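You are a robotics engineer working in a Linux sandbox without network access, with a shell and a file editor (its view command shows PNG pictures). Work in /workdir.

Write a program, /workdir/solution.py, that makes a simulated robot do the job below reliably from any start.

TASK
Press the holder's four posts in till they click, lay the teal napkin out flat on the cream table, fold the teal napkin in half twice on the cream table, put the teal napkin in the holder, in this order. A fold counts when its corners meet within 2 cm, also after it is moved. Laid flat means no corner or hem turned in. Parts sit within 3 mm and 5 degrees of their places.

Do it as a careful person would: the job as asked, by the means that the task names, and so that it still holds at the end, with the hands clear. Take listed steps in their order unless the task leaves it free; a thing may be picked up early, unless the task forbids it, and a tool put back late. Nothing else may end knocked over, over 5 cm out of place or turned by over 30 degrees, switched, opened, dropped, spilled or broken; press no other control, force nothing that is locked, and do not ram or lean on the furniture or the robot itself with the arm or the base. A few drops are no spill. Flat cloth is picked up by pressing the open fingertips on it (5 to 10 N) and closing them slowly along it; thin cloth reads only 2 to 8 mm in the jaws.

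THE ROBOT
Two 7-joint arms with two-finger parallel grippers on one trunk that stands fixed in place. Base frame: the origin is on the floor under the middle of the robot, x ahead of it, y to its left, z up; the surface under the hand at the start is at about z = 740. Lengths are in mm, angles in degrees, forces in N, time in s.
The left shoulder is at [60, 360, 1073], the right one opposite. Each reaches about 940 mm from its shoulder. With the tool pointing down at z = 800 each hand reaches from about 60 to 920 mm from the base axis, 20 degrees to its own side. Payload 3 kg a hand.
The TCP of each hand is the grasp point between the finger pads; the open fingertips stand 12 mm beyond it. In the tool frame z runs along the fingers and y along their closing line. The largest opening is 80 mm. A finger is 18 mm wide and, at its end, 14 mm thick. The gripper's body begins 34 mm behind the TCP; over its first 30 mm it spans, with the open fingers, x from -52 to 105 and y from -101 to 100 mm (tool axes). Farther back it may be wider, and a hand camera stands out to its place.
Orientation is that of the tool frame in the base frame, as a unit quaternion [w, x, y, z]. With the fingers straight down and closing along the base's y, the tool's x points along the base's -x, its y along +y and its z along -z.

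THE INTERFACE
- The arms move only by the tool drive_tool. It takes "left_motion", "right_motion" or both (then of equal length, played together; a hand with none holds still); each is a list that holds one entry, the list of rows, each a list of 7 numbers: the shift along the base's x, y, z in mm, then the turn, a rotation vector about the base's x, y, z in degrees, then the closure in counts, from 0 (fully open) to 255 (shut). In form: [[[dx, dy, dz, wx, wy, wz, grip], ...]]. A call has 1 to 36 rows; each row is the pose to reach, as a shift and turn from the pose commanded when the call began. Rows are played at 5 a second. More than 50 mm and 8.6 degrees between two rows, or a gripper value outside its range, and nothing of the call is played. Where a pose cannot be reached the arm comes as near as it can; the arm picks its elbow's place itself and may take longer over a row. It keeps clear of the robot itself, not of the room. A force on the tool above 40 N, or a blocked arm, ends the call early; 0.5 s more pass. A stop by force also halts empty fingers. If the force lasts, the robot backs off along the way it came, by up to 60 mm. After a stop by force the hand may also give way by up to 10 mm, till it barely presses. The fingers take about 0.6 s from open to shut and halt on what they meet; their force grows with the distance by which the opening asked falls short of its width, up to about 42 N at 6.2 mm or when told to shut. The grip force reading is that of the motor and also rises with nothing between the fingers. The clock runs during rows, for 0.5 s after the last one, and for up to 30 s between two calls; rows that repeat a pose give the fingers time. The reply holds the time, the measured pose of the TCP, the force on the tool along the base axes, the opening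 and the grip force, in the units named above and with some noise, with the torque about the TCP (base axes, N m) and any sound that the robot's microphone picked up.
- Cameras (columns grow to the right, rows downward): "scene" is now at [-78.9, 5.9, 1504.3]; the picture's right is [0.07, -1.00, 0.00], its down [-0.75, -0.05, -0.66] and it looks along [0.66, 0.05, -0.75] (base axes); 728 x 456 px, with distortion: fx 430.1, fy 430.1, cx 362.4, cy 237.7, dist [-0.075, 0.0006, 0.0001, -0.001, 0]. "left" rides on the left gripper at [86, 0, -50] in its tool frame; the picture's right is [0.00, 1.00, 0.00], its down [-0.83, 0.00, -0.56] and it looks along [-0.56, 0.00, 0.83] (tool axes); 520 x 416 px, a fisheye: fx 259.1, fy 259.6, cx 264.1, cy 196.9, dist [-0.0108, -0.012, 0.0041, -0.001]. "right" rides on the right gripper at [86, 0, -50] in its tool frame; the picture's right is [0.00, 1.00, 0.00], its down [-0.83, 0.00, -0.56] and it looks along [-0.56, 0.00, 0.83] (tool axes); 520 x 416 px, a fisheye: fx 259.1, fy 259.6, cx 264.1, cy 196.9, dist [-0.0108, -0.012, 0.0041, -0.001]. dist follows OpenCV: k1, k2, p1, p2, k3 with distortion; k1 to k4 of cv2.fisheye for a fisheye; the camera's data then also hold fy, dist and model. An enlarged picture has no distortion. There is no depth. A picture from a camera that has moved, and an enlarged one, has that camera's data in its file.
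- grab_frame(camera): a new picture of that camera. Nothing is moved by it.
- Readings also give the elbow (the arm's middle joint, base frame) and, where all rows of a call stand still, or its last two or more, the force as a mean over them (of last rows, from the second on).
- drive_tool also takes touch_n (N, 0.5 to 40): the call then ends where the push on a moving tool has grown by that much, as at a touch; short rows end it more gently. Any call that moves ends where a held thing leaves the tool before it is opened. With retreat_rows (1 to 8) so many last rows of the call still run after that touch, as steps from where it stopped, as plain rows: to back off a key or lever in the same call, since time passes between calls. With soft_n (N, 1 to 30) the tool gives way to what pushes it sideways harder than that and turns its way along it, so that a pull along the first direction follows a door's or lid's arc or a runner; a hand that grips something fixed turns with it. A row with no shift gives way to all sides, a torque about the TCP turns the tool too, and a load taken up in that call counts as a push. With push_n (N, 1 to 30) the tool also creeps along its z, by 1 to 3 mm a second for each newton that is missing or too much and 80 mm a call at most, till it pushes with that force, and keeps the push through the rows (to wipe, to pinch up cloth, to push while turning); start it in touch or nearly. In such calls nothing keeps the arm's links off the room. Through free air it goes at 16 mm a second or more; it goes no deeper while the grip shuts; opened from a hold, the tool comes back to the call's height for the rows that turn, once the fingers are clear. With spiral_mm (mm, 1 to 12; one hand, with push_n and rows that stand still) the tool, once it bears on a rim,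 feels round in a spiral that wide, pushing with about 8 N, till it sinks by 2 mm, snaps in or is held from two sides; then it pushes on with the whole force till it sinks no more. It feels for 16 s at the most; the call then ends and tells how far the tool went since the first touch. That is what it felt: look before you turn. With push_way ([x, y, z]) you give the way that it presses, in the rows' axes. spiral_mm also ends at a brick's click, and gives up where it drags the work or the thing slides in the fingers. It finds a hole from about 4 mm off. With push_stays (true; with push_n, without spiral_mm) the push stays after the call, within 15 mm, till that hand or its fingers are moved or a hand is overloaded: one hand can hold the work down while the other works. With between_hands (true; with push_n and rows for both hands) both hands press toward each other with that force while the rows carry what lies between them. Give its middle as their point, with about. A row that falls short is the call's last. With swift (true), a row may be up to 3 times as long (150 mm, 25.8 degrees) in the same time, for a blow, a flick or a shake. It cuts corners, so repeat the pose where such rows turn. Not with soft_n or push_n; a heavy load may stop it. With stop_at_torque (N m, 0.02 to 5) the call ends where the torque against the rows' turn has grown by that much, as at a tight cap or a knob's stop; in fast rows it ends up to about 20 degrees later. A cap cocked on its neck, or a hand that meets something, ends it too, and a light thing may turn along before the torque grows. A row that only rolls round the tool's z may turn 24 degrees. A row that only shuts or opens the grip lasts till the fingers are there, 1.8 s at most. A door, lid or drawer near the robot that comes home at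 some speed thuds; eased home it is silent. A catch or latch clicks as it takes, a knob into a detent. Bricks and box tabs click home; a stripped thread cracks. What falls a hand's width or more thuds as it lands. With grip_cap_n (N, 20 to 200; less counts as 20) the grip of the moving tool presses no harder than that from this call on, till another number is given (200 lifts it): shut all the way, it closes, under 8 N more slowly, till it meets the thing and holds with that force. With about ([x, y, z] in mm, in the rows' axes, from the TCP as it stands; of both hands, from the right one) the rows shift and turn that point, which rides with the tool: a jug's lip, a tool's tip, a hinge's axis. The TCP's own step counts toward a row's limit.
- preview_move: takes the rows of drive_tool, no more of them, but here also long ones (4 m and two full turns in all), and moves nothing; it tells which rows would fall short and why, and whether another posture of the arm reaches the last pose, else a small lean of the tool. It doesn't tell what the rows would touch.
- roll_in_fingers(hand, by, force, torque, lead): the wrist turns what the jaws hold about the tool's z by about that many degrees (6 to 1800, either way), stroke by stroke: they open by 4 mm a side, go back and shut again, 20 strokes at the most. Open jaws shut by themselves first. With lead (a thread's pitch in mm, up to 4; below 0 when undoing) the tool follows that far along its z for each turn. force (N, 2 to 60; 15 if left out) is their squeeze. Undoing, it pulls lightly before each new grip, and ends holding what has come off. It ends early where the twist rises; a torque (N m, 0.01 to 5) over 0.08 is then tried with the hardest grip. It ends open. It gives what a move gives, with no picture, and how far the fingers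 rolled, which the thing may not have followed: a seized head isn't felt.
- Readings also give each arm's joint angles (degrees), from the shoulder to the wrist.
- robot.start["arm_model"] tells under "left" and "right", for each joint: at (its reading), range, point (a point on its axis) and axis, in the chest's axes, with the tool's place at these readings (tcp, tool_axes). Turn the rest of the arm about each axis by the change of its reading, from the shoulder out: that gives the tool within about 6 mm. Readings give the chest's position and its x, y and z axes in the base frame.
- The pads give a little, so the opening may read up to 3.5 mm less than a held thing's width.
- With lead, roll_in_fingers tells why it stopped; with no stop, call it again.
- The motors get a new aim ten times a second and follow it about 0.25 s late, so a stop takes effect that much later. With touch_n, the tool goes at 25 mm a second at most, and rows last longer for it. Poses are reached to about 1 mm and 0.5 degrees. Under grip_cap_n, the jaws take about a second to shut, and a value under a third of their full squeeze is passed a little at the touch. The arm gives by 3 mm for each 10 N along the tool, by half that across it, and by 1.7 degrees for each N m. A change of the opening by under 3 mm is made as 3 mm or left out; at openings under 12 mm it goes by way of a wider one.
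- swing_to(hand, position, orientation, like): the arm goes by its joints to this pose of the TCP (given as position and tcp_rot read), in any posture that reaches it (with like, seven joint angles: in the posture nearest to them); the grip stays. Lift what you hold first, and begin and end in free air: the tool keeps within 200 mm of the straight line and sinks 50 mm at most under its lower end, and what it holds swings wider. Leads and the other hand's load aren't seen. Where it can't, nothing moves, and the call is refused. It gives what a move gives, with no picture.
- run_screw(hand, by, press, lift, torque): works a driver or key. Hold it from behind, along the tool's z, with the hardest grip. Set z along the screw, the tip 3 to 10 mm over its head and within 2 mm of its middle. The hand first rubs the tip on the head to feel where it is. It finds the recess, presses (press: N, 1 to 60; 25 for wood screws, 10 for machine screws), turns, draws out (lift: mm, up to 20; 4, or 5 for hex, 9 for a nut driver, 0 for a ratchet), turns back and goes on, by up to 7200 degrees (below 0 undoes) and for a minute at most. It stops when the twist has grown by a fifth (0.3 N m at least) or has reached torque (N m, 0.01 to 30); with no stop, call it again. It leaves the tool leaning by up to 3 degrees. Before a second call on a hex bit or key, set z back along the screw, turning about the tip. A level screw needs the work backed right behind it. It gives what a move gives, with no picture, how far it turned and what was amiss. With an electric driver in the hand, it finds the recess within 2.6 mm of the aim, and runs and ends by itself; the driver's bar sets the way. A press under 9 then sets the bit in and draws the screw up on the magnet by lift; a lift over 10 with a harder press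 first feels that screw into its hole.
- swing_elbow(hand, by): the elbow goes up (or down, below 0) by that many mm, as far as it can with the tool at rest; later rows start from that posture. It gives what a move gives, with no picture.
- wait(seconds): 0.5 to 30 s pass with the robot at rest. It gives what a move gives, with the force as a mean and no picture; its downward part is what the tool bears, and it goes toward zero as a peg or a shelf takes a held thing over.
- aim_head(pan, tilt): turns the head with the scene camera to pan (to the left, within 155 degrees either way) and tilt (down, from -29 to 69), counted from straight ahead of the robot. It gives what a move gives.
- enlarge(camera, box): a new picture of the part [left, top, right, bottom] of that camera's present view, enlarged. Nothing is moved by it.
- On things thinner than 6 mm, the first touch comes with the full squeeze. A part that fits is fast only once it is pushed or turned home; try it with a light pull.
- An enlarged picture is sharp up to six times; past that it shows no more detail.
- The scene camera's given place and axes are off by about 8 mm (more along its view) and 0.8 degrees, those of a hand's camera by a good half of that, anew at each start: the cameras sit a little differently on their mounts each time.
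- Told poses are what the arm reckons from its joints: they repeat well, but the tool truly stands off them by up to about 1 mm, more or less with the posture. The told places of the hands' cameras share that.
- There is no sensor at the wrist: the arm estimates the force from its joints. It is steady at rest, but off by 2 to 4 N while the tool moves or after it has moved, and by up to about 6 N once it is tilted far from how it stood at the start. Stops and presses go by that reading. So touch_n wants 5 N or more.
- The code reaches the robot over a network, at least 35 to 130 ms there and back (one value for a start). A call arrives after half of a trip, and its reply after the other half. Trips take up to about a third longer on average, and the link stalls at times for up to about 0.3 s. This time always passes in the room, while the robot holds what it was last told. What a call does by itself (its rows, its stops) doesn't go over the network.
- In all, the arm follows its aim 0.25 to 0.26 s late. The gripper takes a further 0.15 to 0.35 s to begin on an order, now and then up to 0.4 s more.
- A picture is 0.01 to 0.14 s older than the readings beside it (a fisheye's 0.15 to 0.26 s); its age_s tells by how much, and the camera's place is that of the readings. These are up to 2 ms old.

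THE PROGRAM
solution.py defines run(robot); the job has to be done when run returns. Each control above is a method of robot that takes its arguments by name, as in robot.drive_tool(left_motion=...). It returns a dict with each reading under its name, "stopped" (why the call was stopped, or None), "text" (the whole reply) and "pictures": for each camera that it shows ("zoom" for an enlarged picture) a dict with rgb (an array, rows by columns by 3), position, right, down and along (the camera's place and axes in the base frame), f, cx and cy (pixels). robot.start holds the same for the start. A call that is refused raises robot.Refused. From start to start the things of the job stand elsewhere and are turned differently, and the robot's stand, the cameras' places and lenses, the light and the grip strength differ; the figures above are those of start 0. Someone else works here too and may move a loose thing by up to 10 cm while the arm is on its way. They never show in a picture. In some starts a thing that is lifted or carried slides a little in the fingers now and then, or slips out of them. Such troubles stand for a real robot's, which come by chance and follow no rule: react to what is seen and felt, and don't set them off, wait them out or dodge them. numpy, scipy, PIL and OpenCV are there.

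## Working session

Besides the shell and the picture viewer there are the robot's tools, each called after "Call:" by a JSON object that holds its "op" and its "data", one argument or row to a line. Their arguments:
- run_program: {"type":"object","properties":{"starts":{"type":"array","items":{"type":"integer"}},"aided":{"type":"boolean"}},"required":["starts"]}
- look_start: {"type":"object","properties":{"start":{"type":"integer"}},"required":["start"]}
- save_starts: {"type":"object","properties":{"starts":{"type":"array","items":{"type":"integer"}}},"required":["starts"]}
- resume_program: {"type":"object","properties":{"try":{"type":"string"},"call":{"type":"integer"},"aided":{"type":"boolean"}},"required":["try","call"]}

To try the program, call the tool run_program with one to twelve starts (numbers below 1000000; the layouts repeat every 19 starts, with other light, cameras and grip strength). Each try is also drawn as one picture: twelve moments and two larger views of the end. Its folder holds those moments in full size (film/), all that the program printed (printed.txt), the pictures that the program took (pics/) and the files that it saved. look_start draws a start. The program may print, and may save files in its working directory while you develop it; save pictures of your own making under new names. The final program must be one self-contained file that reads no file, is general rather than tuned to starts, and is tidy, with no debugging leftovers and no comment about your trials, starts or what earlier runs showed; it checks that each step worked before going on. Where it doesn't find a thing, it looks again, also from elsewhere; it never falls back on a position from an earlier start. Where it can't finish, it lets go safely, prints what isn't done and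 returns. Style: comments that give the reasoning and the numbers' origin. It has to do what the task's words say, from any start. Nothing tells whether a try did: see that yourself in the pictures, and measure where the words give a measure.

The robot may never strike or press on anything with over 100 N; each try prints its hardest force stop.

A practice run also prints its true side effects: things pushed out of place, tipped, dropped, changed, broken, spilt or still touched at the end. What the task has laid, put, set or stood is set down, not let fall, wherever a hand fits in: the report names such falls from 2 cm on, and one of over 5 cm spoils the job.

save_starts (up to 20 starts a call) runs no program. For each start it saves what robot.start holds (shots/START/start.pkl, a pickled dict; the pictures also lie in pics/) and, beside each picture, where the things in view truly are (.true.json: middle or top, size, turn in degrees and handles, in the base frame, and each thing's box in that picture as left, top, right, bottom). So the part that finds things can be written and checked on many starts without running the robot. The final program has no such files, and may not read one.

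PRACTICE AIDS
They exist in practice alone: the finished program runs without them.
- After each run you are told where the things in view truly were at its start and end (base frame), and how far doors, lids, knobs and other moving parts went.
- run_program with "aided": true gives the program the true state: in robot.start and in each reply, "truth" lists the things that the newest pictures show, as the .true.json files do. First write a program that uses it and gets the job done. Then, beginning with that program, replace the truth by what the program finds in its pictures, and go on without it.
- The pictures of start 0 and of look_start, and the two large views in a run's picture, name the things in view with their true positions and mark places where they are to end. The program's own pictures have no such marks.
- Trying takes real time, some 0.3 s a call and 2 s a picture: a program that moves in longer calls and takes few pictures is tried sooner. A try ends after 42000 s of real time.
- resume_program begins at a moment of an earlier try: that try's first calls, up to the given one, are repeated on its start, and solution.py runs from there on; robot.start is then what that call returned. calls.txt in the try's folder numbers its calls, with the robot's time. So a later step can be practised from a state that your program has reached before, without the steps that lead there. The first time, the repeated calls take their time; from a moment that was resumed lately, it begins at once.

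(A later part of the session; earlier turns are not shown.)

```bash
cd /workdir && cat src/z99.py; cat /tmp/mk.sh; cat /tmp/last.sh; cat /tmp/rim.py
```

```text
def gp(n,tag,a=None):
    rig=n.rig; rig.look('scene'); C=corners(rig); a=heading(SLANT+90) if a is None else a
    F=np.array([at(a,0),at(left_of(a),0),UP]); log('  ##'+tag,'max',round(max(dist(a,b) for a in C for b in C)),[(F@(c-at(C[0],740))).round().astype(int).tolist() for c in C],'t',rig.now['time_s'])
def rel(n,tag,pic=False):
    rig=n.rig; v=rig.look('scene'); C=corners(rig); H=n.hands
    hold=Hold(H.poses()); F=np.array([at(heading(hold.angle),0),at(heading(hold.angle+90),0),UP])
    log('  @'+tag,'max',round(max(dist(a,b) for a in C for b in C)),[rig.width(h) for h in H.pinches],[(F@(c-rig.pose('left').p)).round().astype(int).tolist() for c in C])
    if pic:
        P=[p.p for p in H.poses().values()]+list(C)
        keep(n.room,'p',rig.enlarge(v,[p+[a,b,0] for p in P for a in (-60,60) for b in (-60,60)]))
def to_hang(n,o):
    class Stop(Exception): pass
    H=n.hands; carry=H.carry
    def c(way,speed,rest=1):
        carry(way,speed,rest); raise Stop
    H.carry=c
    try: n.fold_second(o)
    except Stop: return True
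    finally: H.carry=carry
def lay(n,tag,marks,origin,angle,speed=90,pic=False):
    """marks: (s, v, z, lean)"""
    H=n.hands; hold=Hold(H.poses()); a=heading(angle); W=[]
    for s,v,z,lean in marks:
        P=hold.poses(origin+s*a+v*left_of(a),TOUCH_Z+z,angle)
        if not P: return log('no pose',tag,s,z)
        if lean: P={h:Pose(p.p,p.yaw,p.lean+(lean-p.lean@a)*a) for h,p in P.items()}
        W.append(P)
    up=hold.poses(hold.middle,TOUCH_Z+205,hold.angle)
    if not n.rig.can_follow([up]+W): return log('preview no',tag)
    H.carry([up,W[0]],150,rest=6); rel(n,'   hang',pic); H.carry(W[1:],speed,rest=3); rel(n,tag,pic)
def lay_swift(n,tag,marks,k,origin,angle,pic=False):
    H=n.hands; hold=Hold(H.poses()); a=heading(angle); W=[hold.poses(origin+s*a+v*left_of(a),TOUCH_Z+z,angle) for s,v,z,_ in marks]
    H.carry([hold.poses(hold.middle,TOUCH_Z+205,hold.angle),W[0]],150,rest=8); rel(n,'   hang',pic)
    n.rig.play({h:[(w[h],0.0) for w in W[1:k+1]] for h in HANDS},swift=True); H.carry(W[k+1:],90,rest=3); rel(n,tag,pic)
def run(robot):
    global LIP,RIM_IN,RIM_TILT
    LIP=10.0; RIM_IN=5.5-18; RIM_TILT=-3
    room=Room(robot); restore(room); room.in_block=[1,2,3]; n=Napkin(room)
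    n.fold_first(n.see('b')); o=n.see('a'); gp(n,'f1')
    if not to_hang(n,o): return
    O=np.array([700.,room.lane]); E=np.array([n.near,room.lane]); end=[(-55,0,36,0),(-22,0,16,0),(0,0,16,0)]
    for k in range(2):
        lay(n,'B',[(-245,0,200,-40),(-245,0,170,-40),(-140,0,110,-25)]+end,O,0,pic=k==0)
        lay_swift(n,'S',[(-245,0,195,0),(-125,0,160,0),(-65,0,70,0),(-22,0,16,0),(0,0,16,0)],2,O,0,pic=k==0)
        lay(n,'F',[(-55,0,200,0),(-55,0,100,0),(100,0,50,0),(193,0,16,0),(215,0,16,0)],E,0,pic=k==0)
        lay(n,'C',[(-265,0,200,0),(-265,0,180,0),(-130,0,150,0),(-70,0,100,0),(15,0,36,0),(48,0,16,0),(70,0,16,0)],O,0)
        lay(n,'A',[(-245,0,200,0),(-245,0,170,0),(-140,0,110,0)]+end,O,0)
        lay(n,'G',[(-245,-30,200,0),(-245,-30,170,0),(-140,0,110,0)]+end,O,0)
#!/bin/bash
# usage: mk.sh STATE_RUN helper.py <<< body
cd /workdir; { cat src/$2; cat; } > src/z99.py; python3 src/build.py z99.py state=$1
#!/bin/bash
cd /workdir; date; r=$(ls runs | tail -1); src/lg.sh runs/$r ${3:-1,50} 200; tail -5 runs/$r/printed.txt; [ -n "$1" ] && python3 /tmp/sq2.py ${2:-6 0.95} $r:$1
import sys; sys.path.insert(0,'/tmp')
from off import *
from ld import load
import cv2,glob,re
out=[]
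for r in sys.argv[1:]:
    D=load(r); L=open(f'/workdir/runs/{r}/log.txt').read().splitlines()
    ks=[k for k,l in enumerate(L) if l.startswith('  middle')]
    for k in ks:
        l=next(x for x in L[k:] if x.startswith('  pinch')); t=float(l.split(' t ')[-1]); p=np.array(re.search(r'<\[(.*?)\]',l).group(1).split(),float); yaw=float(re.search(r'yaw (\S+)',l).group(1).strip('>'))
        w=re.search(r' w (\[.*?\])',l).group(1); held=[x for x in L[k:k+8] if '@held' in x or '@hang' in x or 'behind' in x]
        d=[d for d in D if d['tag']=='hover' and d['camera']=='left' and d['t']<t][-1]; v=m.View(d['picture'],d['mount'])
        i=m.heading(yaw); g=m.level_grid(p[:2],i,-m.left_of(i),(-30,120),(-60,60)); im=np.clip(255*(v.sample(g)[...,::-1]/255.)**.7,0,255).astype(np.uint8).copy()
        for s in (-1,1): cv2.rectangle(im,(120+s*52,60-14),(120+s*80,60+22),(0,0,255),1)
        cv2.putText(im,r.replace('start','')+' '+w,(2,12),0,.45,(0,0,0),1); out.append(im); print(r,w,*held)
while len(out)%7: out.append(out[0]*0)
cv2.imwrite('/workdir/v/a.png',np.vstack([np.hstack(out[k:k+7]) for k in range(0,len(out),7)]))
```

```bash
cd /workdir && cat src/c_room.py && cat /tmp/off.py && cat /tmp/t6.py && python3 -c "
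import json;S=json.load(open('/tmp/states.json'));print(type(S),len(S)); print(list(S.items())[0] if isinstance(S,dict) else S[0])"
```

```text
# ---- The work place ----

PARK = {"left": Pose([430.0, 380.0, 1250.0]), "right": Pose([430.0, -330.0, 1250.0])}  # out of the head's view
PARK_JOINTS = (0, -33, 0, 124, 0, 89, 0)
HEAD_AIMS = ((8, 44), (20, 52), (-8, 52), (8, 36))     # the first takes in the whole table
TRAVEL_Z = 890.0    # a carried post's foot then clears the other posts and the crumpled napkin (about 830)
POST_JAWS = 32.0    # leaves 9 mm a side round a post
HOLDER_GRIP_Z = 792.0   # the TCP at a seated post: the hand's body is then 13 mm over the others
# The hand's body with its camera, and the wrist above it (tool axes), from the robot's description.
HAND_BODY = np.array([[x, y, z] for x, y in ((-40, -101), (-52, 0), (-40, 101), (40, 101), (110, 25), (110, -25), (40, -101))
                      for z in (-34, -100)] + [[-55, 0, -200], [55, 0, -200], [0, 55, -200], [0, -55, -200]], float)
HAND_BOXES = [((-40, -101, -100), (40, 101, -34)), ((-52, -30, -100), (110, 30, -34))]    # the same as two boxes


class Room:
    """What is known of the table and the rigid things on it, and safe ways round them."""

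    def __init__(self, robot):
        self.rig = Rig(robot)
        self.cream = {}
        self.table = self.holder = self.block = None
        self.seated = set()     # the holder's holes that have their posts
        self.in_block = []      # the block's seats that may hold a post
        self.lane = 0.0         # the y along which the napkin is worked
        self.home = None        # where the holder stood before it was slid anywhere

    # -- moving --

    def wall_gap(self, pose):
        """How far the hand stays inside the table's edges at the walls, and 5 mm off the counter on its right."""
        own = own_places(pose.p + HAND_BODY @ pose.rot.T, self.table)
        return min(*(np.array(TABLE_SIZE) / 2 - own.max(0)), TABLE_SIZE[1] / 2 + COUNTER_GAP - 5 + own[:, 1].min())

    def leeway(self, pose, jaws):
        """How far hand and fingers stay from the standing posts and from the holder's and the block's rims.

        These all rise from the table, so where a pose is clear, the way straight down to it is clear too.
        """
        posts = [*placed(HOLES, self.holder)[list(self.seated)], *placed(SEATS, self.block)[list(set(self.in_block))]]
        balls = [(*post, z, BALL_RADIUS) for post in posts
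                 for z in np.linspace(HOLDER_Z, POST_FOOT_Z + POST_LENGTH - BALL_RADIUS, 7)]
        # The rims count from 4 mm under their tops, so that fingers may stand on those.
        boxes = placed(rectangle(HOLDER_SIDE, HOLDER_SIDE), self.holder), placed(rectangle(*BLOCK_SIZE), self.block)
        rims = np.vstack([np.linspace(box, np.roll(box, 1, 0), 30).reshape(-1, 2) for box in boxes])
        balls = np.vstack(balls + [np.c_[rims, np.tile([HOLDER_Z - 4, 0.0], (len(rims), 1))]])
        own = (balls[:, :3] - pose.p) @ pose.rot
        span = np.array([FINGER[0] / 2, jaws / 2 + FINGER[1] + 1])
        return min(np.min(np.linalg.norm(own - np.clip(own, low, high), axis=1) - balls[:, 3])
                   for low, high in HAND_BOXES + [(at(-span, -34), at(span, TIP))])

    def clear(self, hand, pose, jaws):
        """Whether a hand may stand there: within reach, its body off walls and table, and 3 mm off the rigid things."""
        return (reaches(hand, pose) and self.wall_gap(pose) > 0 and min(pose.p[2] + HAND_BODY @ pose.rot[2]) > TABLE_Z + 12
                and (pose.p[2] > TRAVEL_Z or self.leeway(pose, jaws) > 3))

    def pose_at(self, hand, p, prefer=None, turns=range(-180, 181, 5), tilts=(0,), spare=0.0):
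        """A pose at p that reach and walls allow, turned and tilted as little as may be; or None."""
        prefer = bearing(hand, p) if prefer is None else prefer
        for tilt in tilts:
            poses = [tilted(p, prefer + turn, tilt) for turn in turns]
            poses = [pose for pose in poses if reaches(hand, pose, spare) and self.wall_gap(pose) > -10]
            if poses:
                return min(poses, key=lambda pose: abs(pose.yaw - prefer) - 4 * min(self.wall_gap(pose), 10))
        return None

    def travel(self, hand, goal, height=TRAVEL_Z, **options):
        """Up, across and down to a pose. False if the hand was stopped or fell short."""
        start = self.rig.pose(hand)
        way = [goal]
        if goal.p[2] < height:
            way.insert(0, goal.at_height(height))
        if start.p[2] < height - 3:
            way.insert(0, start.at_height(height))
        if dist(start.p[:2], goal.p[:2]) < 25 and abs(start.yaw - goal.yaw) < 10:
            way = [goal]
        reply = self.rig.follow({hand: way}, **options)
        self.mind_elbow(hand)
        return not reply["stopped"] and dist(self.rig.pose(hand).p, goal.p) < 8

    def mind_elbow(self, hand):
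        """Untwists the left arm when its elbow, some 70 mm thick, strays toward the wall."""
        if hand == "left" and self.rig.now["left_elbow"][1] > self.table[1] + TABLE_SIZE[1] / 2 - 115:
            self.untwist(0.0)

    def untwist(self, inward):
        """Swivels the left elbow to so many degrees inward of its arm's upright plane."""
        pose, joints = self.rig.pose("left"), list(self.rig.now["left_joint angles"])
        joints[0], joints[2] = -bearing("left", pose.p) - inward, inward
        j = self.rig.now["left_joint angles"][2]  # DEV
        self.rig.swing("left", pose, joints)
        log("      untwist", j, self.rig.now["left_joint angles"][2])  # DEV

    def park(self, hands=HANDS):
        """Takes the hands out of the head's view; by the joints, which also resets the elbows."""
        away = {h: self.rig.pose(h) for h in hands if dist(self.rig.pose(h).p, PARK[h].p) > 10}
        # Such a swing may sink by 50 mm.
        low = {h: pose.at_height(TRAVEL_Z + 55) for h, pose in away.items() if pose.p[2] < TRAVEL_Z + 50}
        if low:
            self.rig.go(low)
        for hand in away:
            self.rig.swing(hand, PARK[hand], PARK_JOINTS)

    def settle(self, hand, goal):
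        """Takes out the millimetre or two by which a long move ends off its goal."""
        for _ in range(3):
            if dist(self.rig.pose(hand).p, goal.p) > 0.5:
                self.rig.go({hand: goal}, rest=1)

    # -- looking --

    def look_from(self, aim):
        """The head's view with that pan and tilt."""
        if dist(self.rig.now["head pan, tilt"], aim) > 1:
            self.rig.note(self.rig.robot.aim_head(pan=aim[0], tilt=aim[1]))
        return self.look("scene")

    def look_closely(self, outline):
        """An enlarged view from the head of that outline on the table."""
        return self.rig.enlarge(self.look("scene"), [at(p, TABLE_Z) for p in outline])

    def look(self, camera):
        view = self.rig.look(camera)
        if camera not in self.cream:
            # Before the table is found: the part ahead of the robot that any table it works at covers.
            area = (placed(rectangle(450, 750), (675, 75, 0)) if self.table is None
                    else placed(rectangle(*TABLE_SIZE), self.table))
            self.cream[camera] = cream_of(view, area)
        return view

    def find_things(self):
        """Table, holder and block from the head's camera, turning the head if one is missing."""
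        for aim in HEAD_AIMS:
            view, cream = self.look_from(aim), self.cream["scene"]
            table = find_table(view, cream)
            holder = None if table is None else find_holder(view, cream, table)
            block = None if holder is None else find_block(view, cream, table, holder)
            if block is not None:
                self.table, self.holder, self.block = table, holder, block
                return view
        raise Trouble("the table, the holder or the posts' block was not found")

    def survey(self):
        """Finds the things, and the cameras' mount errors from the holder's holes seen from several sides."""
        self.park()
        scene = self.find_things()
        sightings = []

        def sight(camera, view):
            holder = find_holder(view, self.cream[camera], self.table)
            if holder is not None:
                holder[2] = self.holder[2] + wrap(holder[2] - self.holder[2], 90)
                if dist(holder[:2], self.holder[:2]) < 60:
                    sightings.extend((camera, view.picture, k, view.project(at(place, HOLDER_Z)))
                                     for k, place in holes_in(view, holder).items())

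        sight("scene", self.rig.enlarge(scene, [at(p, HOLDER_Z) for p in placed(rectangle(400, 400), self.holder)]))
        for hand in HANDS:
            away = heading(bearing(hand, self.holder))
            short = max(0.0, dist(self.holder[:2], SHOULDER[hand][:2]) - 720)
            spot = self.holder[:2] - away * short
            spot[1] = max(spot[1], self.table[1] - TABLE_SIZE[1] / 2 + 150)
            for turn, z in ((40, 950), (-35, 1000), (-115, 1000)):
                self.travel(hand, Pose(at(spot, z), angle_of(away) + turn * SIDE[hand], away * min(short / 8, 15)), rest=1)
                sight(hand, self.look(hand))
            self.park([hand])
        if min(sum(s[0] == camera for s in sightings) for camera in self.rig.mount) < 3:
            return False
        mounts, holder = fit_mounts(sightings, self.holder)
        self.rig.mount.update(mounts)
        self.find_things()
        if dist(holder[:2], self.holder[:2]) < 8:
            self.holder = holder
        return True

    def refind_holder(self, post=None):
        """The holder's pose anew from the head. Its holes keep their numbers, or go by a post's (number, place)."""
        self.park()
        for aim, loaded in itertools.product(HEAD_AIMS, (False, True)):
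            holder = find_holder(self.look_from(aim), self.cream["scene"], self.table, loaded)
            if holder is not None:
                angle = self.holder[2]
                if post and min(dist(hole, post[1]) for hole in placed(HOLES, holder)) < 15:
                    angle += wrap(angle_of(post[1] - holder[:2]) - angle_of(HOLES[post[0]]) - angle)
                self.holder = np.r_[holder[:2], angle + wrap(holder[2] - angle, 90)]
                return
        raise Trouble("the holder is no longer to be seen")

    def refind_block(self):
        """The block's pose anew from the head, unless the closer look before still agrees with that."""
        self.park()
        block = find_block(self.look_from(HEAD_AIMS[0]), self.cream["scene"], self.table, self.holder)
        if block is not None and dist(block[:2], self.block[:2]) > 18:
            self.block = np.r_[block[:2], self.block[2] + wrap(block[2] - self.block[2], 180)]

    def grip_post(self, hand, pose, foot_z):
        """Shuts the jaws on the upright post near that pose, after a last look; False if it isn't there."""
        self.travel(hand, pose.at_height(foot_z + POST_LENGTH + 47), opening=POST_JAWS, rest=1)
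        place, score = find_upright_post(self.look(hand), self.cream[hand], pose.p, foot_z, 16.0)
        if score < POST_SEEN:
            return False
        pose = Pose(at(place, pose.p[2]), pose.yaw, pose.lean)
        above = pose.at_height(foot_z + POST_LENGTH + TIP + 6)
        self.rig.go({hand: above})
        self.settle(hand, above)
        self.rig.go({hand: pose}, touch_n=8)
        if self.rig.pose(hand).p[2] < above.p[2] - 15:     # past the post's top, so it is between the fingers
            self.settle(hand, pose)
            self.rig.set_jaws([hand], 0.0, rows=2)
        log("  grip", hand, pose, "w", self.rig.width(hand), "t", self.rig.now["time_s"])  # DEV
        if not self.holds_post(hand):
            self.let_go_post(hand)
        return self.holds_post(hand)

    def holds_post(self, hand):
        return abs(self.rig.width(hand) - 2 * POST_RADIUS) < 3.0

    def let_go_post(self, hand):
        self.rig.set_jaws([hand], POST_JAWS, rows=3)
        self.rig.go({hand: self.rig.pose(hand).at_height(TRAVEL_Z)}, speed=150)

    def slide_holder(self, goal, near=10.0, square=5.0):
        """Slides the holder by a seated post to within `near` mm and `square` degrees of a pose."""
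        self.refind_holder()
        for _ in range(6 if len(self.seated) > 1 else 2):     # by one post it can hardly be turned
            self.home = self.holder if self.home is None else self.home
            log("  slide: holder", self.holder, "goal", goal, devtruth(self.rig, "napkin holder"), "t", self.rig.now["time_s"])  # DEV
            if dist(self.holder[:2], goal[:2]) < near and abs(self.holder[2] - goal[2]) < square:
                return True
            move = next(filter(None, (self.holder_move(hand, self.holder + part * (goal - self.holder))
                                      for part in (1.0, 0.5) for hand in HANDS[::-1])), None)
            if move is None:
                return False
            (hand, k, start, end), post = move, None
            if self.grip_post(hand, start, POST_FOOT_Z):
                self.rig.go({hand: end}, speed=60)
                log("    slid", start, end, self.rig.force(hand), self.rig.now[hand + "_ft_torque"])  # DEV
                post = (k, self.rig.pose(hand).p[:2]) if self.holds_post(hand) else None
                self.let_go_post(hand)
            self.refind_holder(post)
        return False

    def holder_move(self, hand, goal):
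        """(hand, a post's number, pose at that post, pose at its goal), or None.

        A round post turns in the jaws under about 0.25 N m, so the one is taken about which the
        table's friction has the least moment: in line with the shift, or off it to suit the turn.
        """
        shift, turn = goal[:2] - self.holder[:2], goal[2] - self.holder[2]
        spin = 103.0 ** 2 * math.radians(turn)      # friction acts 103 mm from such a square's middle on average

        def moment(k):
            arms = [placed(HOLES[k], pose) - pose[:2] for pose in (self.holder, goal)]
            return max(abs(spin - left_of(arm) @ shift) for arm in arms)

        for k in sorted(self.seated, key=moment):
            here, there = (at(placed(HOLES[k], pose), HOLDER_GRIP_Z) for pose in (self.holder, goal))
            for swing in sorted(range(-100, 101, 10), key=abs):
                yaw = bearing(hand, here) + swing - turn / 2
                ends = Pose(here, yaw), Pose(there, yaw + turn)
                if all(reaches(hand, pose, 5.0) and self.wall_gap(pose) > 5 for pose in ends):
                    return (hand, k, *ends)
        return None

    def sight_block(self):
        """Takes the block's exact pose from close by, True if it could; if it has been moved, the head finds it again."""
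        for _ in range(3):
            spot = at(self.block, 915.0)
            spot[1] = min(spot[1], self.table[1] + TABLE_SIZE[1] / 2 - 115)
            spot[:2] = within_reach("left", spot, 750.0)
            along = wrap(self.block[2], 180)
            pose = self.pose_at("left", spot, along, tilts=(0, -15))
            if pose is not None and self.travel("left", pose, rest=1):
                view, cream = self.look("left"), self.cream["left"]
                rough = find_block(view, cream, self.table, self.holder)
                if rough is not None:
                    rough[2] = self.block[2] + wrap(rough[2] - self.block[2], 180)
                    exact = refine_block(view, cream, rough)
                    near = dist(rough[:2], self.block[:2]) < 40
                    self.block = rough if exact is None else exact
                    if exact is not None and near:
                        return True
                    continue
            self.refind_block()
        return False

    def level_at(self, p):
        """The height of what lies under a place: the holder's top or the table's."""
        outline = placed(rectangle(HOLDER_SIDE, HOLDER_SIDE), self.holder).astype(np.float32)
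        return HOLDER_Z if cv2.pointPolygonTest(outline, (float(p[0]), float(p[1])), False) > 0 else TABLE_Z

    def bare_table(self):
        """A chart, and its cells of table that bear neither the block nor the napkin."""
        chart, view = Chart(self.table, np.array([360.0, 510.0]), 5.0), self.look("scene")
        teal = view.sample(chart.grid(TABLE_Z + 1), tints(view, self.cream["scene"]))[..., 0] < -0.15
        return chart, (chart.mask(placed(rectangle(*TABLE_SIZE), self.table)) & ~(teal & seen(view, chart.grid(TABLE_Z)))
                       & ~chart.mask(placed(rectangle(*BLOCK_SIZE), self.block)))

    def open_spot(self, radius):
        """A place that both hands reach, with bare table for up to that radius round it."""
        chart, bare = self.bare_table()
        bare &= ~chart.mask(placed(rectangle(HOLDER_SIDE, HOLDER_SIDE), self.holder))
        space, places = ndimage.distance_transform_edt(bare) * chart.step, chart.grid(0)[..., :2]
        for hand in HANDS:
            span = np.linalg.norm(places - SHOULDER[hand][:2], axis=-1)
            space[(span > 740) | (span < 430)] = 0
        score = np.minimum(space, radius) - 0.02 * np.linalg.norm(places - self.holder[:2], axis=-1)
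        return places[np.unravel_index(score.argmax(), score.shape)]


def within_reach(hand, p, radius):
    """The level place nearest to p that lies within that radius of the hand's shoulder."""
    out = np.asarray(p[:2]) - SHOULDER[hand][:2]
    return SHOULDER[hand][:2] + unit(out) * min(np.linalg.norm(out), radius)
import sys,pickle,numpy as np
sys.path.insert(0,'/workdir/src')
from dev import load_mod
m=load_mod()
def room_for(run):
    s=pickle.load(open(f'/workdir/runs/{run}/state.pkl','rb'))
    r=m.Room.__new__(m.Room); r.__dict__.update(s); r.in_block=[]
    class R:
        def pose(self,h): return m.PARK[h]
        def can_follow(self,w): return True
    r.rig=R(); return r
import sys; sys.path.insert(0,'/tmp')
from off import *
np=m.np
for run in ('088_start11','102_start45','102_start38','102_start41','102_start54'):
  r=room_for(run); n=m.Napkin(r); H=n.hands
  for ang in (-6,0,6):
    a=-m.heading(ang); c=np.array([max(n.near+22,425)+186,r.lane]); hem=c-186*a; hem+=max(0,hem[0]-m.RIM_X)*a
    along={h:m.SIDE[h]*m.left_of(-a)*-1 for h in m.HANDS}
    pin={h:m.hem_pinch(c+186*a-186*along[h],-a,along[h]) for h in m.HANDS}
    p1=H.plan(pin,lambda hold: min(map(abs,hold.yaws.values()))>135 and n.arc(hold,hem,a))
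    line=-a; rim=hem
    pin={"left": m.Pinch(rim - 9 * line, ang, 52, tilts=(10, 15, 7), tilt=10),"right": m.Pinch(rim - 176 * line, ang, 52, tilts=(-22, -28, -34))}
    lift=lambda hold: hold.lift_way(n.spot - 170 * m.heading(m.SLANT), m.TOUCH_Z + 200, m.SLANT)
    route=lambda hold: m.heading(hold.yaws["left"] + hold.angle) @ line < 0 and lift(hold)+n.lay_way(hold,n.spot,m.heading(m.SLANT),'crease')
    p2=H.plan(pin,route); p0=H.plan(pin,lambda hold:m.heading(hold.yaws["left"] + hold.angle) @ line < 0 and [hold.poses(hold.middle,760,hold.angle)])
    print(run,round(r.lane),ang,bool(p1),p2 or ('NO',p0,p0 and [w and round(m.arm_gap(w)) for w in route(m.Hold(p0))]))
<class 'dict'> 13
('0', '102_start38')
```

```bash
cd /workdir && mkdir -p bak/c16 && cp src/[a-y]_*.py bak/c16/ && python3 - <<'E'
import re
p='src/g_napkin.py'; s=open(p).read()
a=s.index('    def fold_second(self, outline):'); b=s.index('    def strip_misfit')
new='''    def fold_second(self, outline):
        """Lifts the strip by its middle, so that it hangs doubled, and lays it down.

        An end of two layers could only be taken by a deep loop, which would leave its corners creased.
        The left fingers stand on the lower layer's lip, since on top they would take the upper layer alone.
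        """
        hands, ahead = self.hands, outline.side(0)[0]
        line, angle = left_of(ahead), angle_of(ahead)
        rim = outline.box[:2] + outline.width / 2 * line
        pinches = {"left": Pinch(rim + 3 * line, angle + 90, MIDDLE_JAWS, tilts=(-3,), tilt=-3),
                   "right": Pinch(rim - 174 * line, angle + 90, MIDDLE_JAWS, tilts=(0, 6, 12, -6))}

        def lay(hold):
            return [hold.poses(self.spot - back * ahead, TOUCH_Z + z, angle, lean) for back, z, lean in DOUBLED_LAY]

        def lift(hold):
            return hold.lift_way(self.spot - 100 * ahead, TOUCH_Z + DOUBLED_LAY[0][1], angle)

        def route(hold):    # the left camera has to be on the outer side
            return heading(hold.yaws["left"] + hold.angle) @ line < 0 and lift(hold) + lay(hold)

        poses = hands.plan(pinches, route)
        sights = poses and self.sight(outline, pinches, poses)
        if not sights:
            log("  no middle", poses)  # DEV
            return
        views, shifts = sights

        def edge(hand, guess, inward):
            return find_edge(views[hand], self.room.cream[hand], guess, inward)

        across = edge("left", rim, -line)
        rim = rim + (shifts["left"] @ line if across is None else -across) * line
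        overlap = np.clip(lip_width(views["left"], self.room.cream["left"], rim, -line) - 1.5, 3.0, 7.5)
        for hand, depth in (("left", 45), ("right", 140)):
            # Each camera sees both ends; they face each other, so their errors cancel.
            ends = [edge(hand, rim - depth * line - way * NAPKIN / 2 * ahead, way * ahead) for way in (1, -1)]
            along = shifts[hand] @ ahead if None in ends else (ends[0] - ends[1]) / 2
            shifts[hand] = rim - pinches["left"].place + (FINGER[0] / 2 - overlap) * line + (along - 3) * ahead
            log("  ends", hand, ends)  # DEV
        C = corners(self.rig); log("  middle", across, "lip", lip_width(views["left"], self.room.cream["left"], rim, -line), C is not None and ((C[:, :2] - rim) @ np.array([ahead, line]).T).round().astype(int).tolist())  # DEV
        if self.take(shifted(poses, shifts), {"left": level_grid(rim, -line, ahead, (10, 22), (-8, 8))}):
            if REGRIP: hands.regrip("left", -14 * line)  # DEV
            hold = Hold(hands.poses())
            if hands.carry(lift(hold) + lay(hold)[:1], 120, rest=4):
                probe(hands, "hang")  # DEV
                hands.carry(lay(hold)[1:], 90)
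                probe(hands, "down")  # DEV
            hands.let_go()

'''
s=s[:a]+new+s[b:]
s=s.replace('RIM_TILT, RIM_JAWS, RIM_IN = 10, 52.0, 4.0  # DEV','''MIDDLE_JAWS = 52.0      # two layers need a longer span to buckle
# Laying down the strip that hangs doubled, as (way to go, height, lean). Its halves spread like a tent;
# fingers that point back take the front one behind the vertical, so that it trails too.
DOUBLED_LAY = ((245, 200, -40), (245, 170, -40), (140, 110, -25), (55, 36, 0), (22, 16, 0), (0, 16, 0))
REGRIP = False  # DEV''').replace('LIP = 8.0  ','LIP = 10.0 ')
open(p,'w').write(s)
p='src/e_shape.py'; s=open(p).read()
s=s.replace('''def find_corner(''','''def lip_width(view, cream, rim, inward):
    """The width of the outermost band where two hems lie on each other: one has a pale border, the other none."""
    teal = teal_in(view, cream, level_grid(rim, inward, left_of(inward), (1.5, 30), (-30, 30))).mean(1) > 0.5
    return 1.5 + np.argmax(teal != teal[0]) / 2


def find_corner(''')
open(p,'w').write(s)
p='src/f_cloth.py'; s=open(p).read()
s=s.replace('''    def carry(self, way''','''    def regrip(self, hand, shift):
        """Stands a ridge that was just pinched up on the table, and takes it farther along, with what lies over it."""
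        held = self.rig.pose(hand)
        self.rig.go({hand: held.at_height(TOUCH_Z + 3)}, speed=40)
        self.rig.set_jaws([hand], 64.0, rows=4, rest=1)
        self.rig.follow({hand: [held.moved(at(share * shift, 0)).at_height(TOUCH_Z + z) for share, z in ((0, 12), (1, 12), (1, 3))]}, speed=40)
        self.rig.set_jaws([hand], 0.0, rows=8)
        self.rig.go({hand: held.moved(at(shift, 0))}, speed=60)
        probe(self, "regrip")  # DEV

    def carry(self, way''')
open(p,'w').write(s)
E
python3 src/build.py z0.py cap=1500 && cat > /tmp/t7.py <<'E'
import sys; sys.path.insert(0,'/tmp')
from off import *
import json,time
np=m.np
S=json.load(open('/tmp/states.json'))
for k,run in S.items():
  r=room_for(run); n=m.Napkin(r); H=n.hands; out=[]
  for ang in (24,30,36):
    ahead=m.heading(ang); line=m.left_of(ahead); rim=n.spot+92*line
    pin={"left": m.Pinch(rim +3 * line, ang+90, 52, tilts=(-3,), tilt=-3),"right": m.Pinch(rim - 174 * line, ang+90, 52, tilts=(0,6,12,-6))}
    lift=lambda hold: hold.lift_way(n.spot - 100 * ahead, m.TOUCH_Z + 200, ang)
    lay=lambda hold:[hold.poses(n.spot - b * ahead, m.TOUCH_Z + z, ang, l) for b,z,l in m.DOUBLED_LAY]
    route=lambda hold: m.heading(hold.yaws["left"] + hold.angle) @ line < 0 and lift(hold)+lay(hold)
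    p2=H.plan(pin,route)
    out.append(p2 and ([round(p.yaw) for p in p2.values()],round(p2['right'].tilt),[[round(p.lean@ahead) for p in w.values()] for w in lay(m.Hold(p2))[::2]]))
  g=lambda *legs:[bool((w:=H.glide_way(l)) and H.passable(w)) for l in legs]
  x=n.hem_x+186; L=r.lane
  print(k,round(n.near),round(L),out,'\n    scrape',g([(n.hem_x+125,L,0),(n.near+55,L,0)],[(n.near-70+272,L,0),(n.hem_x+272,L,0)]),'turn',g(*[[(x,L,-45*w),(x,L-20,0),(x,L-10,45*w)] for w in (1,-1)]))
E
python3 /tmp/t7.py; cat > /tmp/lip.py <<'E'
import sys; sys.path.insert(0,'/tmp')
from off import *
from ld import load
import re
for r in sys.argv[1:]:
    D=load(r); L=open(f'/workdir/runs/{r}/log.txt').read().splitlines()
    for k in [k for k,l in enumerate(L) if l.startswith('  middle')]:
        l=next(x for x in L[k:] if x.startswith('  pinch')); t=float(l.split(' t ')[-1]); p=np.array(re.search(r'<\[(.*?)\]',l).group(1).split(),float); yaw=float(re.search(r'yaw (\S+)',l).group(1).strip('>'))
        d=[d for d in D if d['tag']=='hover' and d['camera']=='left' and d['t']<t][-1]; v=m.View(d['picture'],d['mount'])
        i=m.heading(yaw); e=m.find_edge(v,d['cream'],p[:2],i); rim=p[:2]+e*i
        print(r,e,m.lip_width(v,d['cream'],rim,i),L[k].split('[[')[-1])
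E
python3 /tmp/lip.py $(ls runs | grep -E '^(102|11[2-6])')
```

```text
2662 lines
0 375 148 [([-66, 114], 12, [[-40, -40], [-25, -25], [0, 0]]), ([-60, 120], 12, [[-40, -40], [-25, -25], [0, 0]]), ([-54, 126], 12, [[-40, -40], [-25, -25], [0, 0]])] 
    scrape [True, True] turn [True, True]
1 327 99 [([-66, 114], 12, [[-40, -40], [-25, -25], [0, 0]]), ([-60, 120], 12, [[-40, -40], [-25, -25], [0, 0]]), ([-54, 126], 12, [[-40, -40], [-25, -25], [0, 0]])] 
    scrape [True, True] turn [True, True]
2 223 136 [([-66, 114], 12, [[-40, -40], [-25, -25], [0, 0]]), ([-60, 120], 12, [[-40, -40], [-25, -25], [0, 0]]), ([-54, 126], 12, [[-40, -40], [-25, -25], [0, 0]])] 
    scrape [True, True] turn [True, True]
3 275 125 [([-66, 114], 12, [[-40, -40], [-25, -25], [0, 0]]), ([-60, 120], 12, [[-40, -40], [-25, -25], [0, 0]]), ([-54, 126], 12, [[-40, -40], [-25, -25], [0, 0]])] 
    scrape [True, True] turn [True, True]
5 275 74 [([-66, 114], 12, [[-40, -40], [-25, -25], [0, 0]]), ([-60, 120], 12, [[-40, -40], [-25, -25], [0, 0]]), ([-54, 126], 12, [[-40, -40], [-25, -25], [0, 0]])] 
    scrape [True, True] turn [True, True]
7 223 193 [([-66, 114], 12, [[-40, -40], [-25, -25], [0, 0]]), ([-60, 120], 12, [[-40, -40], [-25, -25], [0, 0]]), ([-54, 126], 12, [[-40, -40], [-25, -25], [0, 0]])] 
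    scrape [True, True] turn [False, False]
8 327 80 [([-66, 114], 12, [[-40, -40], [-25, -25], [0, 0]]), ([-60, 120], 12, [[-40, -40], [-25, -25], [0, 0]]), ([-54, 126], 12, [[-40, -40], [-25, -25], [0, 0]])] 
    scrape [True, True] turn [True, True]
13 427 73 [([-66, 114], 12, [[-40, -40], [-25, -25], [0, 0]]), ([-60, 120], 12, [[-40, -40], [-25, -25], [0, 0]]), ([-54, 126], 12, [[-40, -40], [-25, -25], [0, 0]])] 
    scrape [True, True] turn [True, True]
15 223 83 [([-66, 114], 12, [[-40, -40], [-25, -25], [0, 0]]), ([-60, 120], 12, [[-40, -40], [-25, -25], [0, 0]]), ([-54, 126], 12, [[-40, -40], [-25, -25], [0, 0]])] 
    scrape [True, True] turn [True, True]
16 223 100 [([-66, 114], 12, [[-40, -40], [-25, -25], [0, 0]]), ([-60, 120], 12, [[-40, -40], [-25, -25], [0, 0]]), ([-54, 126], 12, [[-40, -40], [-25, -25], [0, 0]])] 
    scrape [True, True] turn [True, True]
17 427 79 [([-66, 114], 12, [[-40, -40], [-25, -25], [0, 0]]), ([-60, 120], 12, [[-40, -40], [-25, -25], [0, 0]]), ([-54, 126], 12, [[-40, -40], [-25, -25], [0, 0]])] 
    scrape [True, True] turn [True, True]
11 427 78 [([-66, 114], 12, [[-40, -40], [-25, -25], [0, 0]]), ([-60, 120], 12, [[-40, -40], [-25, -25], [0, 0]]), ([-54, 126], 12, [[-40, -40], [-25, -25], [0, 0]])] 
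    scrape [True, True] turn [True, True]
18 427 97 [([-66, 114], 12, [[-40, -40], [-25, -25], [0, 0]]), ([-60, 120], 12, [[-40, -40], [-25, -25], [0, 0]]), ([-54, 126], 12, [[-40, -40], [-25, -25], [0, 0]])] 
    scrape [True, True] turn [True, True]
102_start45 -10.5 3.0 -171, -13], [-181, -21], [174, -24], [189, -37]]
102_start46 -10.5 2.5 -183, -12], [-192, -3], [182, -2], [188, -16]]
102_start49 -11.0 2.5 181, -6], [-191, -19], [-189, -4], [187, -2]]
102_start51 -10.5 3.5 -188, -2], [186, 5], [183, -2], [-187, -13]]
102_start54 -10.5 2.5 191, -14], [-166, -19], [-179, -25], [191, -2]]
112_start11 -11.0 6.0 186, 6], [184, -11], [-183, -12], [-191, -11]]
113_start11 -7.0 5.5 186, 6], [182, -7], [-184, -16], [-189, -9]]
114_start11 3.0 7.5 188, 2], [183, -17], [-183, -11], [-187, -5]]
115_start11 3.0 8.0 188, 3], [185, -16], [-181, -12], [-186, -5]]
116_start11 3.0 8.5 187, 3], [187, -14], [-180, -13], [-188, -6]]
```

```bash
cd /workdir && sed -i 's/(1.5, 30), (-30, 30))).mean(1) > 0.5/(4, 30), (-30, 30))).mean(1) > 0.5/; s/return 1.5 + np.argmax(teal != teal\[0\]) \/ 2/return 4 + np.argmax(teal != teal[0]) \/ 2/' src/e_shape.py && python3 src/build.py z0.py cap=1500 && python3 /tmp/lip.py $(ls runs | grep -E '^(102|11[2-6])') | cut -c1-30; cat > /tmp/t8.py <<'E'
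import sys; sys.path.insert(0,'/tmp')
from off import *
import json
np=m.np
S=json.load(open('/tmp/states.json')); r=room_for(S['7']); n=m.Napkin(r); x=n.hem_x+186; L=r.lane
for stop in [(x,L,-45),(x,L,45),(x,L-10,45),(x,L-10,-45),(x,L-20,0)]:
  for h in m.HANDS:
    P=[m.tilted(m.at(m.placed((0,m.SIDE[h]*120),stop),740+m.dip(t)),stop[2],t) for t in (0,-8,8,-16,16,-24,-30)]
    print(stop,h,[(int(r.clear(h,p,60)),round(m.wrist_bend(h,p)) if m.reaches(h,p) else None) for p in P])
E
python3 /tmp/t8.py
```

```text
2662 lines
102_start45 -10.5 21.5 -171, -
102_start46 -10.5 7.0 -183, -1
102_start49 -11.0 12.0 181, -6
102_start51 -10.5 4.0 -188, -2
102_start54 -10.5 15.0 191, -1
112_start11 -11.0 6.0 186, 6],
113_start11 -7.0 5.5 186, 6], 
114_start11 3.0 7.5 188, 2], [
115_start11 3.0 8.0 188, 3], [
116_start11 3.0 8.5 187, 3], [
(616.0, np.float64(193.04859132103311), -45) left [(1, 45), (1, 55), (1, 35), (1, 66), (1, 27), (1, 77), (1, 86)]
(616.0, np.float64(193.04859132103311), -45) right [(1, 47), (1, 48), (1, 48), (1, 51), (1, 50), (1, 54), (1, 58)]
(616.0, np.float64(193.04859132103311), 45) left [(1, 25), (1, 34), (1, 20), (1, 42), (1, 18), (1, 52), (1, 59)]
(616.0, np.float64(193.04859132103311), 45) right [(0, None), (0, None), (1, 56), (0, None), (1, 42), (0, None), (0, None)]
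(616.0, np.float64(183.04859132103311), 45) left [(1, 26), (1, 34), (1, 20), (1, 42), (1, 19), (1, 51), (1, 58)]
(616.0, np.float64(183.04859132103311), 45) right [(0, None), (0, None), (1, 55), (0, None), (1, 41), (0, None), (0, None)]
(616.0, np.float64(183.04859132103311), -45) left [(1, 45), (1, 55), (1, 35), (1, 66), (1, 27), (1, 78), (1, 86)]
(616.0, np.float64(183.04859132103311), -45) right [(1, 46), (1, 47), (1, 47), (1, 50), (1, 49), (1, 54), (1, 58)]
(616.0, np.float64(173.04859132103311), 0) left [(1, 34), (1, 47), (1, 22), (1, 59), (1, 10), (1, 71), (1, 80)]
(616.0, np.float64(173.04859132103311), 0) right [(1, 51), (1, 62), (1, 41), (1, 74), (1, 32), (1, 86), (0, None)]
```

```bash
cd /workdir && cat >> /tmp/t8.py <<'E'
H=n.hands
for w in (1,-1):
  way=H.glide_way([(x,L,-45*w),(x,L-20,0),(x,L-10,45*w)]); print(way and [(round(m.arm_gap(p)),H.apart(p),[round(q.tilt) for q in p.values()]) for p in way])
E
python3 /tmp/t8.py | tail -2
```

```text
[(183, False, [0, 8]), (211, True, [0, 8]), (233, True, [0, 8]), (241, True, [0, 8]), (241, True, [0, 8]), (241, True, [0, 8]), (241, True, [0, 8]), (241, True, [0, 8])]
[(241, True, [0, 8]), (241, True, [0, 8]), (241, True, [0, 8]), (241, True, [0, 8]), (241, True, [0, 8]), (233, True, [0, 8]), (212, True, [0, 8]), (185, False, [0, 8])]
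```

```bash
cd /workdir && python3 - <<'E'
p='src/g_napkin.py'; s=open(p).read()
s=s.replace('''        start, x = wrap(outline.box[2], 90) - 45 * way, self.hem_x + NAPKIN / 2
        log(" turn", way)  # DEV
        return self.slide(outline, [(*outline.box[:2], start), (x, self.room.lane - 20, 0), (x, self.room.lane - 10, 45 * way)])''','''        start, x = wrap(outline.box[2], 90) - 45 * way, self.hem_x + NAPKIN / 2
        y = min(self.room.lane - 15, 165)       # farther left the arms would come too close
        log(" turn", way)  # DEV
        return (self.slide(outline, [(*outline.box[:2], start), (x, y, 0), (x, y, 45 * way)]))''')
open(p,'w').write(s)
E
grep -n "room.lane = " src/g_napkin.py; sed -i 's/room.lane = min(right + 280, max((right + left) \/ 2, left - 225))/room.lane = min(right + 280, max((right + left) \/ 2, left - 225), LEFTMOST_LANE)/' src/g_napkin.py && python3 - <<'E'
p='/workdir/src/g_napkin.py'; s=open(p).read()
s=s.replace('''        start, x = wrap(outline.box[2], 90) - 45 * way, self.hem_x + NAPKIN / 2
        y = min(self.room.lane - 15, 165)       # farther left the arms would come too close
        log(" turn", way)  # DEV
        return (self.slide(outline, [(*outline.box[:2], start), (x, y, 0), (x, y, 45 * way)]))''','''        start, x, y = wrap(outline.box[2], 90) - 45 * way, self.hem_x + NAPKIN / 2, self.room.lane - 10
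        log(" turn", way)  # DEV
        return self.slide(outline, [(*outline.box[:2], start), (x, y, 0), (x, y, 45 * way)])''')
s=s.replace('''LOW_REACH = 810.0 ''','''LEFTMOST_LANE = 165.0   # farther left the arms come too close as they turn the napkin
LOW_REACH = 810.0 ''')
open(p,'w').write(s)
E
/tmp/mk.sh 088_start11 z0.py <<'E'
def run(robot):
    global REGRIP
    REGRIP=True
    room=Room(robot); restore(room); room.in_block=[1,2,3]; n=Napkin(room)
    o=n.halve(n.lay_flat(), n.fold_first, n.strip_misfit)
    o=o and n.halve(o, n.fold_second, n.square_misfit)
E
cat /tmp/mock.py | head -50; python3 -m pyflakes solution.py 2>&1 | head
```

```text
52:        room.lane = min(right + 280, max((right + left) / 2, left - 225))
2674 lines
# smoke test: kinematic robot, flat picture of a scripted napkin
import sys,os,pickle,types,numpy as np
from scipy.spatial.transform import Rotation as R
os.makedirs('/tmp/mock',exist_ok=True); os.chdir('/tmp/mock'); open('log.txt','w')
m=types.ModuleType('s'); exec(compile(open('/workdir/solution.py').read(),'/workdir/solution.py','exec'),m.__dict__)
D=pickle.load(open('/workdir/runs/101_start11/seen.pkl','rb')); import glob
S=pickle.load(open(sorted(glob.glob('/workdir/shots/*/start.pkl'))[0],'rb'))
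class Robot:
    class Refused(Exception): pass
    def __init__(s): s.start=S; s.n={k:v for k,v in S.items() if k not in('pictures','truth')}; s.cloth=(np.array([620,80,3.]),372,372)
    def rep(s,**k): s.n['time_s']+=1; return dict(s.n,stopped=None,text='',**k)
    def put(s,h,p,r): x,y,z,w=r.as_quat(); s.n[h+'_position']=list(p); s.n[h+'_tcp_rot']=[w,x,y,z]
    def rot(s,h): w,x,y,z=s.n[h+'_tcp_rot']; return R.from_quat([x,y,z,w])
    def drive_tool(s,**k):
        for h in m.HANDS:
            if h+'_motion' in k:
                rows=np.array(k[h+'_motion'][0]); assert len(rows)<=36
                d=np.diff(np.vstack([np.zeros(7),rows]),axis=0); assert np.linalg.norm(d[:,:3],axis=1).max()<=50 and np.linalg.norm(d[:,3:6],axis=1).max()<9.5,d
                r=rows[-1]; s.put(h,np.array(s.n[h+'_position'])+r[:3],R.from_rotvec(r[3:6],degrees=True)*s.rot(h)); s.n[h+'_width']=max(2.5,80*(1-r[6]/255)); s.n[h+'_wrist_force']=[0,0,k.get('push_n',0)]
        return s.rep()
    def swing_to(s,hand,position,orientation,like): w,x,y,z=orientation; s.put(hand,position,R.from_quat([x,y,z,w])); return s.rep()
    def preview_move(s,**k): assert all(len(v[0])<=36 for v in k.values()); return dict(text='')
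    def wait(s,seconds): return s.rep()
    def aim_head(s,pan,tilt): s.n['head pan, tilt']=[pan,tilt]; return s.rep()
    def draw(s,p):
        v=m.View(p); H,W=p['rgb'].shape[:2]; uv=np.dstack(np.meshgrid(np.arange(W),np.arange(H))).reshape(-1,2)
        pose,L,Wd=s.cloth; o=m.own_places(v.on_level(uv,742),pose)+[L/2,Wd/2]; ins=(o>0).all(1)&(o<[L,Wd]).all(1); im=np.tile(np.array([200,190,165],np.uint8),(H*W,1))
        im[ins]=(165,180,175); im[ins&(o%93<84).all(1)]=(40,120,125); return dict(p,rgb=im.reshape(H,W,3))
    def grab_frame(s,camera):
        p=dict(S['pictures'][camera])
        if camera!='scene':
            M=s.rot(camera).as_matrix(); p.update(position=s.n[camera+'_position']+M@[86,0,-50],right=M@[0,1,0],down=M@[-.83,0,-.56],along=M@[-.56,0,.83])
        return s.rep(pictures={camera:s.draw(p)})
    def enlarge(s,camera,box):
        p=dict(S['pictures']['scene']); k=1.8; p.update(f=p['f']*k,fy=p['fy']*k); return s.rep(pictures={'zoom':s.draw(p)})
rb=Robot(); room=m.Room(rb); st=pickle.load(open('/workdir/runs/093_start30/state.pkl','rb')); st.pop('mount'); st.pop('cream'); room.__dict__.update(st)
room.cream={c:m.tints(types.SimpleNamespace(rgb=np.full((9,9,3),[200,190,165],np.uint8)))[4,4] for c in('scene','left','right')}
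room.slide_holder=lambda goal,*a: setattr(room,'holder',np.array(goal,float)); room.refind_block=room.refind_holder=lambda *a:None
n=m.Napkin(room)
exec(open(sys.argv[1]).read() if len(sys.argv)>1 else '''
o=n.see()
for want in ("hem","tips","tip","flip"):
    print(want,any(n.spread(o,want,p,-w if want=="flip" else w) for _,g,p,w in n.moves(o) if g==want.replace("flip","hem")))
n.hands.pinches=dict(n.hands.pinches); n.rig.set_jaws(m.HANDS,0); n.hands.let_go()
n.hands.heap_aside(n.see(),[])
m.POINTED,P=10,m.POINTED; n.open_corner(o.corners()[0][0].place,o.corners()[0][1]); m.POINTED=P
o=n.lay_flat(); n.fold_first(o)
rb.cloth=(np.r_[n.spot,30],372,192); o=n.see(); print(n.strip_misfit(o)); n.fold_second(o)
rb.cloth=(np.r_[n.spot-78*m.heading(30),30],188,192); o=n.see(); print(n.square_misfit(o)); print(n.put_in_holder(o))
''')
python3.13: No module named pyflakes
```

```bash
cd /workdir && sed -i "s/assert np.linalg.norm(d\[:,:3\],axis=1).max()<=50 and np.linalg.norm(d\[:,3:6\],axis=1).max()<9.5,d/f=3 if k.get('swift') else 1; assert np.linalg.norm(d[:,:3],axis=1).max()<=50*f and np.linalg.norm(d[:,3:6],axis=1).max()<9.5*f,d/" /tmp/mock.py && cat > /tmp/m1.py <<'E'
o=n.see()
for want in ("hem","tips","tip"):
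    print(want,any(n.spread(o,want,p,w) for _,g,p,w in n.moves(o) if g==want))
print(bool(n.scrape(o)),bool(n.turn(o,1)),bool(n.turn(o,-1)))
m.POINTED,P=10,m.POINTED; print(n.mend(o,[0,1,0,0])); m.POINTED=P
o=n.lay_flat(); n.fold_first(o); m.REGRIP=True
rb.cloth=(np.r_[n.spot,30],372,192); o=n.see(); print(n.strip_misfit(o)); n.fold_second(o)
rb.cloth=(np.r_[n.spot-78*m.heading(30),30],188,192); o=n.see(); print(n.square_misfit(o)); print(n.put_in_holder(o))
E
time python3 /tmp/mock.py /tmp/m1.py 2>&1 | tail -20; tail -30 /tmp/mock/log.txt | cut -c1-170
```

```text
hem True
tips True
tip True
True True True
None
5.003082275390625
3.9495849609375
False
  pinch <[601.3 165.5 752.5] yaw -60 lean [-1.5  2.6]> <[690.   12.3 753.6] yaw 120 lean [-6.  10.4]> off [10.  0.  0.] [10.  0.  0.] F [7. 7.] w [2.5, 2.5] t 208.0
  left behind left 0.0
SEE  #41 [583.  38. -60.] 191 176 fill 0.986 cell [0.0, 0.0, 0.93] area 33 C 4  t 223
SEE fetched #42 [583.  38. -60.] 191 176 fill 0.986 cell [0.0, 0.0, 0.93] area 33 C 4  t 225
  shift left [0. 0.] 0.96
  end left [8.4 9.5] 
  shift right [0. 0.] 0.97
  end right [12.1  3. ] 
  pinch <[608.  140.9 752.7] yaw -60 lean [ 2.5 -4.3]> <[684.    9.3 753.4] yaw 120 lean [-5.   8.7]> off [10.  0.  0.] [10.  0.  0.] F [7. 7.] w [2.5, 2.5] t 233.0
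  left behind left 0.34
  left behind right 0.5
SEE loaded #45 [567.  39. -60.] 185 179 fill 0.947 cell [0.0, 0.0, 0.87] area 31 C 4  t 244
SEE fetched #47 [583.  38. -60.] 191 176 fill 0.986 cell [0.0, 0.0, 0.93] area 33 C 4  t 250
  shift left [0. 0.] 0.96
  end left [8.4 9.5] 
  shift right [0. 0.] 0.97
  end right [12.1  3. ] 
  pinch <[608.  140.9 752.7] yaw -60 lean [ 2.5 -4.3]> <[684.    9.3 753.4] yaw 120 lean [-5.   8.7]> off [10.  0.  0.] [10.  0.  0.] F [7. 7.] w [2.5, 2.5] t 258.0
  left behind left 0.34
  left behind right 0.5
SEE loaded #50 [567.  39. -60.] 185 179 fill 0.947 cell [0.0, 0.0, 0.87] area 31 C 4  t 269
SEE fetched #52 [583.  38. -60.] 191 176 fill 0.986 cell [0.0, 0.0, 0.93] area 33 C 4  t 275
  shift left [0. 0.] 0.96
  end left [8.4 9.5] 
  shift right [0. 0.] 0.97
  end right [12.1  3. ] 
  pinch <[608.  140.9 752.7] yaw -60 lean [ 2.5 -4.3]> <[684.    9.3 753.4] yaw 120 lean [-5.   8.7]> off [10.  0.  0.] [10.  0.  0.] F [7. 7.] w [2.5, 2.5] t 283.0
  left behind left 0.34
  left behind right 0.5
SEE loaded #55 [567.  39. -60.] 185 179 fill 0.947 cell [0.0, 0.0, 0.87] area 31 C 4  t 294
real	0m11.934s
user	0m19.622s
sys	0m0.861s
```

Call:
{"op": "resume_program", "data": {
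  "try": "088_start11",
  "call": 213,
  "aided": true
}}

```text
start 11: the program ran to its end; ended at 618 s after 161 calls; force stops 0; side effects: none; picture: runs/117_start11/film.png
truly, at the start (base frame, mm): napkin holder middle [669.0, -214.0, 749.0], turned -94.0 degrees; beech post middle [608.0, 372.0, 778.0], turned -101.0 degrees; beech post middle [657.0, 362.0, 778.0], turned -101.0 degrees; beech post middle [706.0, 352.0, 778.0], turned -101.0 degrees; beech post middle [755.0, 342.0, 778.0], turned -101.0 degrees; teal napkin middle [649.0, 181.0, 763.0], its own corners [[565.0, 176.0, 741.0], [666.0, 65.0, 741.0], [644.0, 150.0, 794.0], [603.0, 307.0, 741.0]], 20% lying open; cream table top [770.0, 20.0, 740.0], turned -90.0 degrees; holder top [669.0, -214.0, 758.0], turned -94.0 degrees; drilled block middle [682.0, 357.0, 749.0], turned -101.0 degrees
truly, at the end (base frame, mm): napkin holder middle [658.0, -333.0, 749.0], turned -92.0 degrees; beech post middle [608.0, 373.0, 778.0], turned -101.0 degrees; beech post middle [657.0, 363.0, 778.0], turned -101.0 degrees; beech post middle [706.0, 354.0, 778.0], turned -99.0 degrees; beech post middle [661.0, -211.0, 779.0], turned -120.0 degrees; teal napkin middle [595.0, 48.0, 744.0], its own corners [[466.0, 58.0, 741.0], [490.0, 85.0, 741.0], [474.0, 87.0, 741.0], [481.0, 101.0, 741.0]], 28% lying open; cream table top [770.0, 20.0, 740.0], turned -90.0 degrees; holder top [658.0, -333.0, 758.0], turned -92.0 degrees
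```

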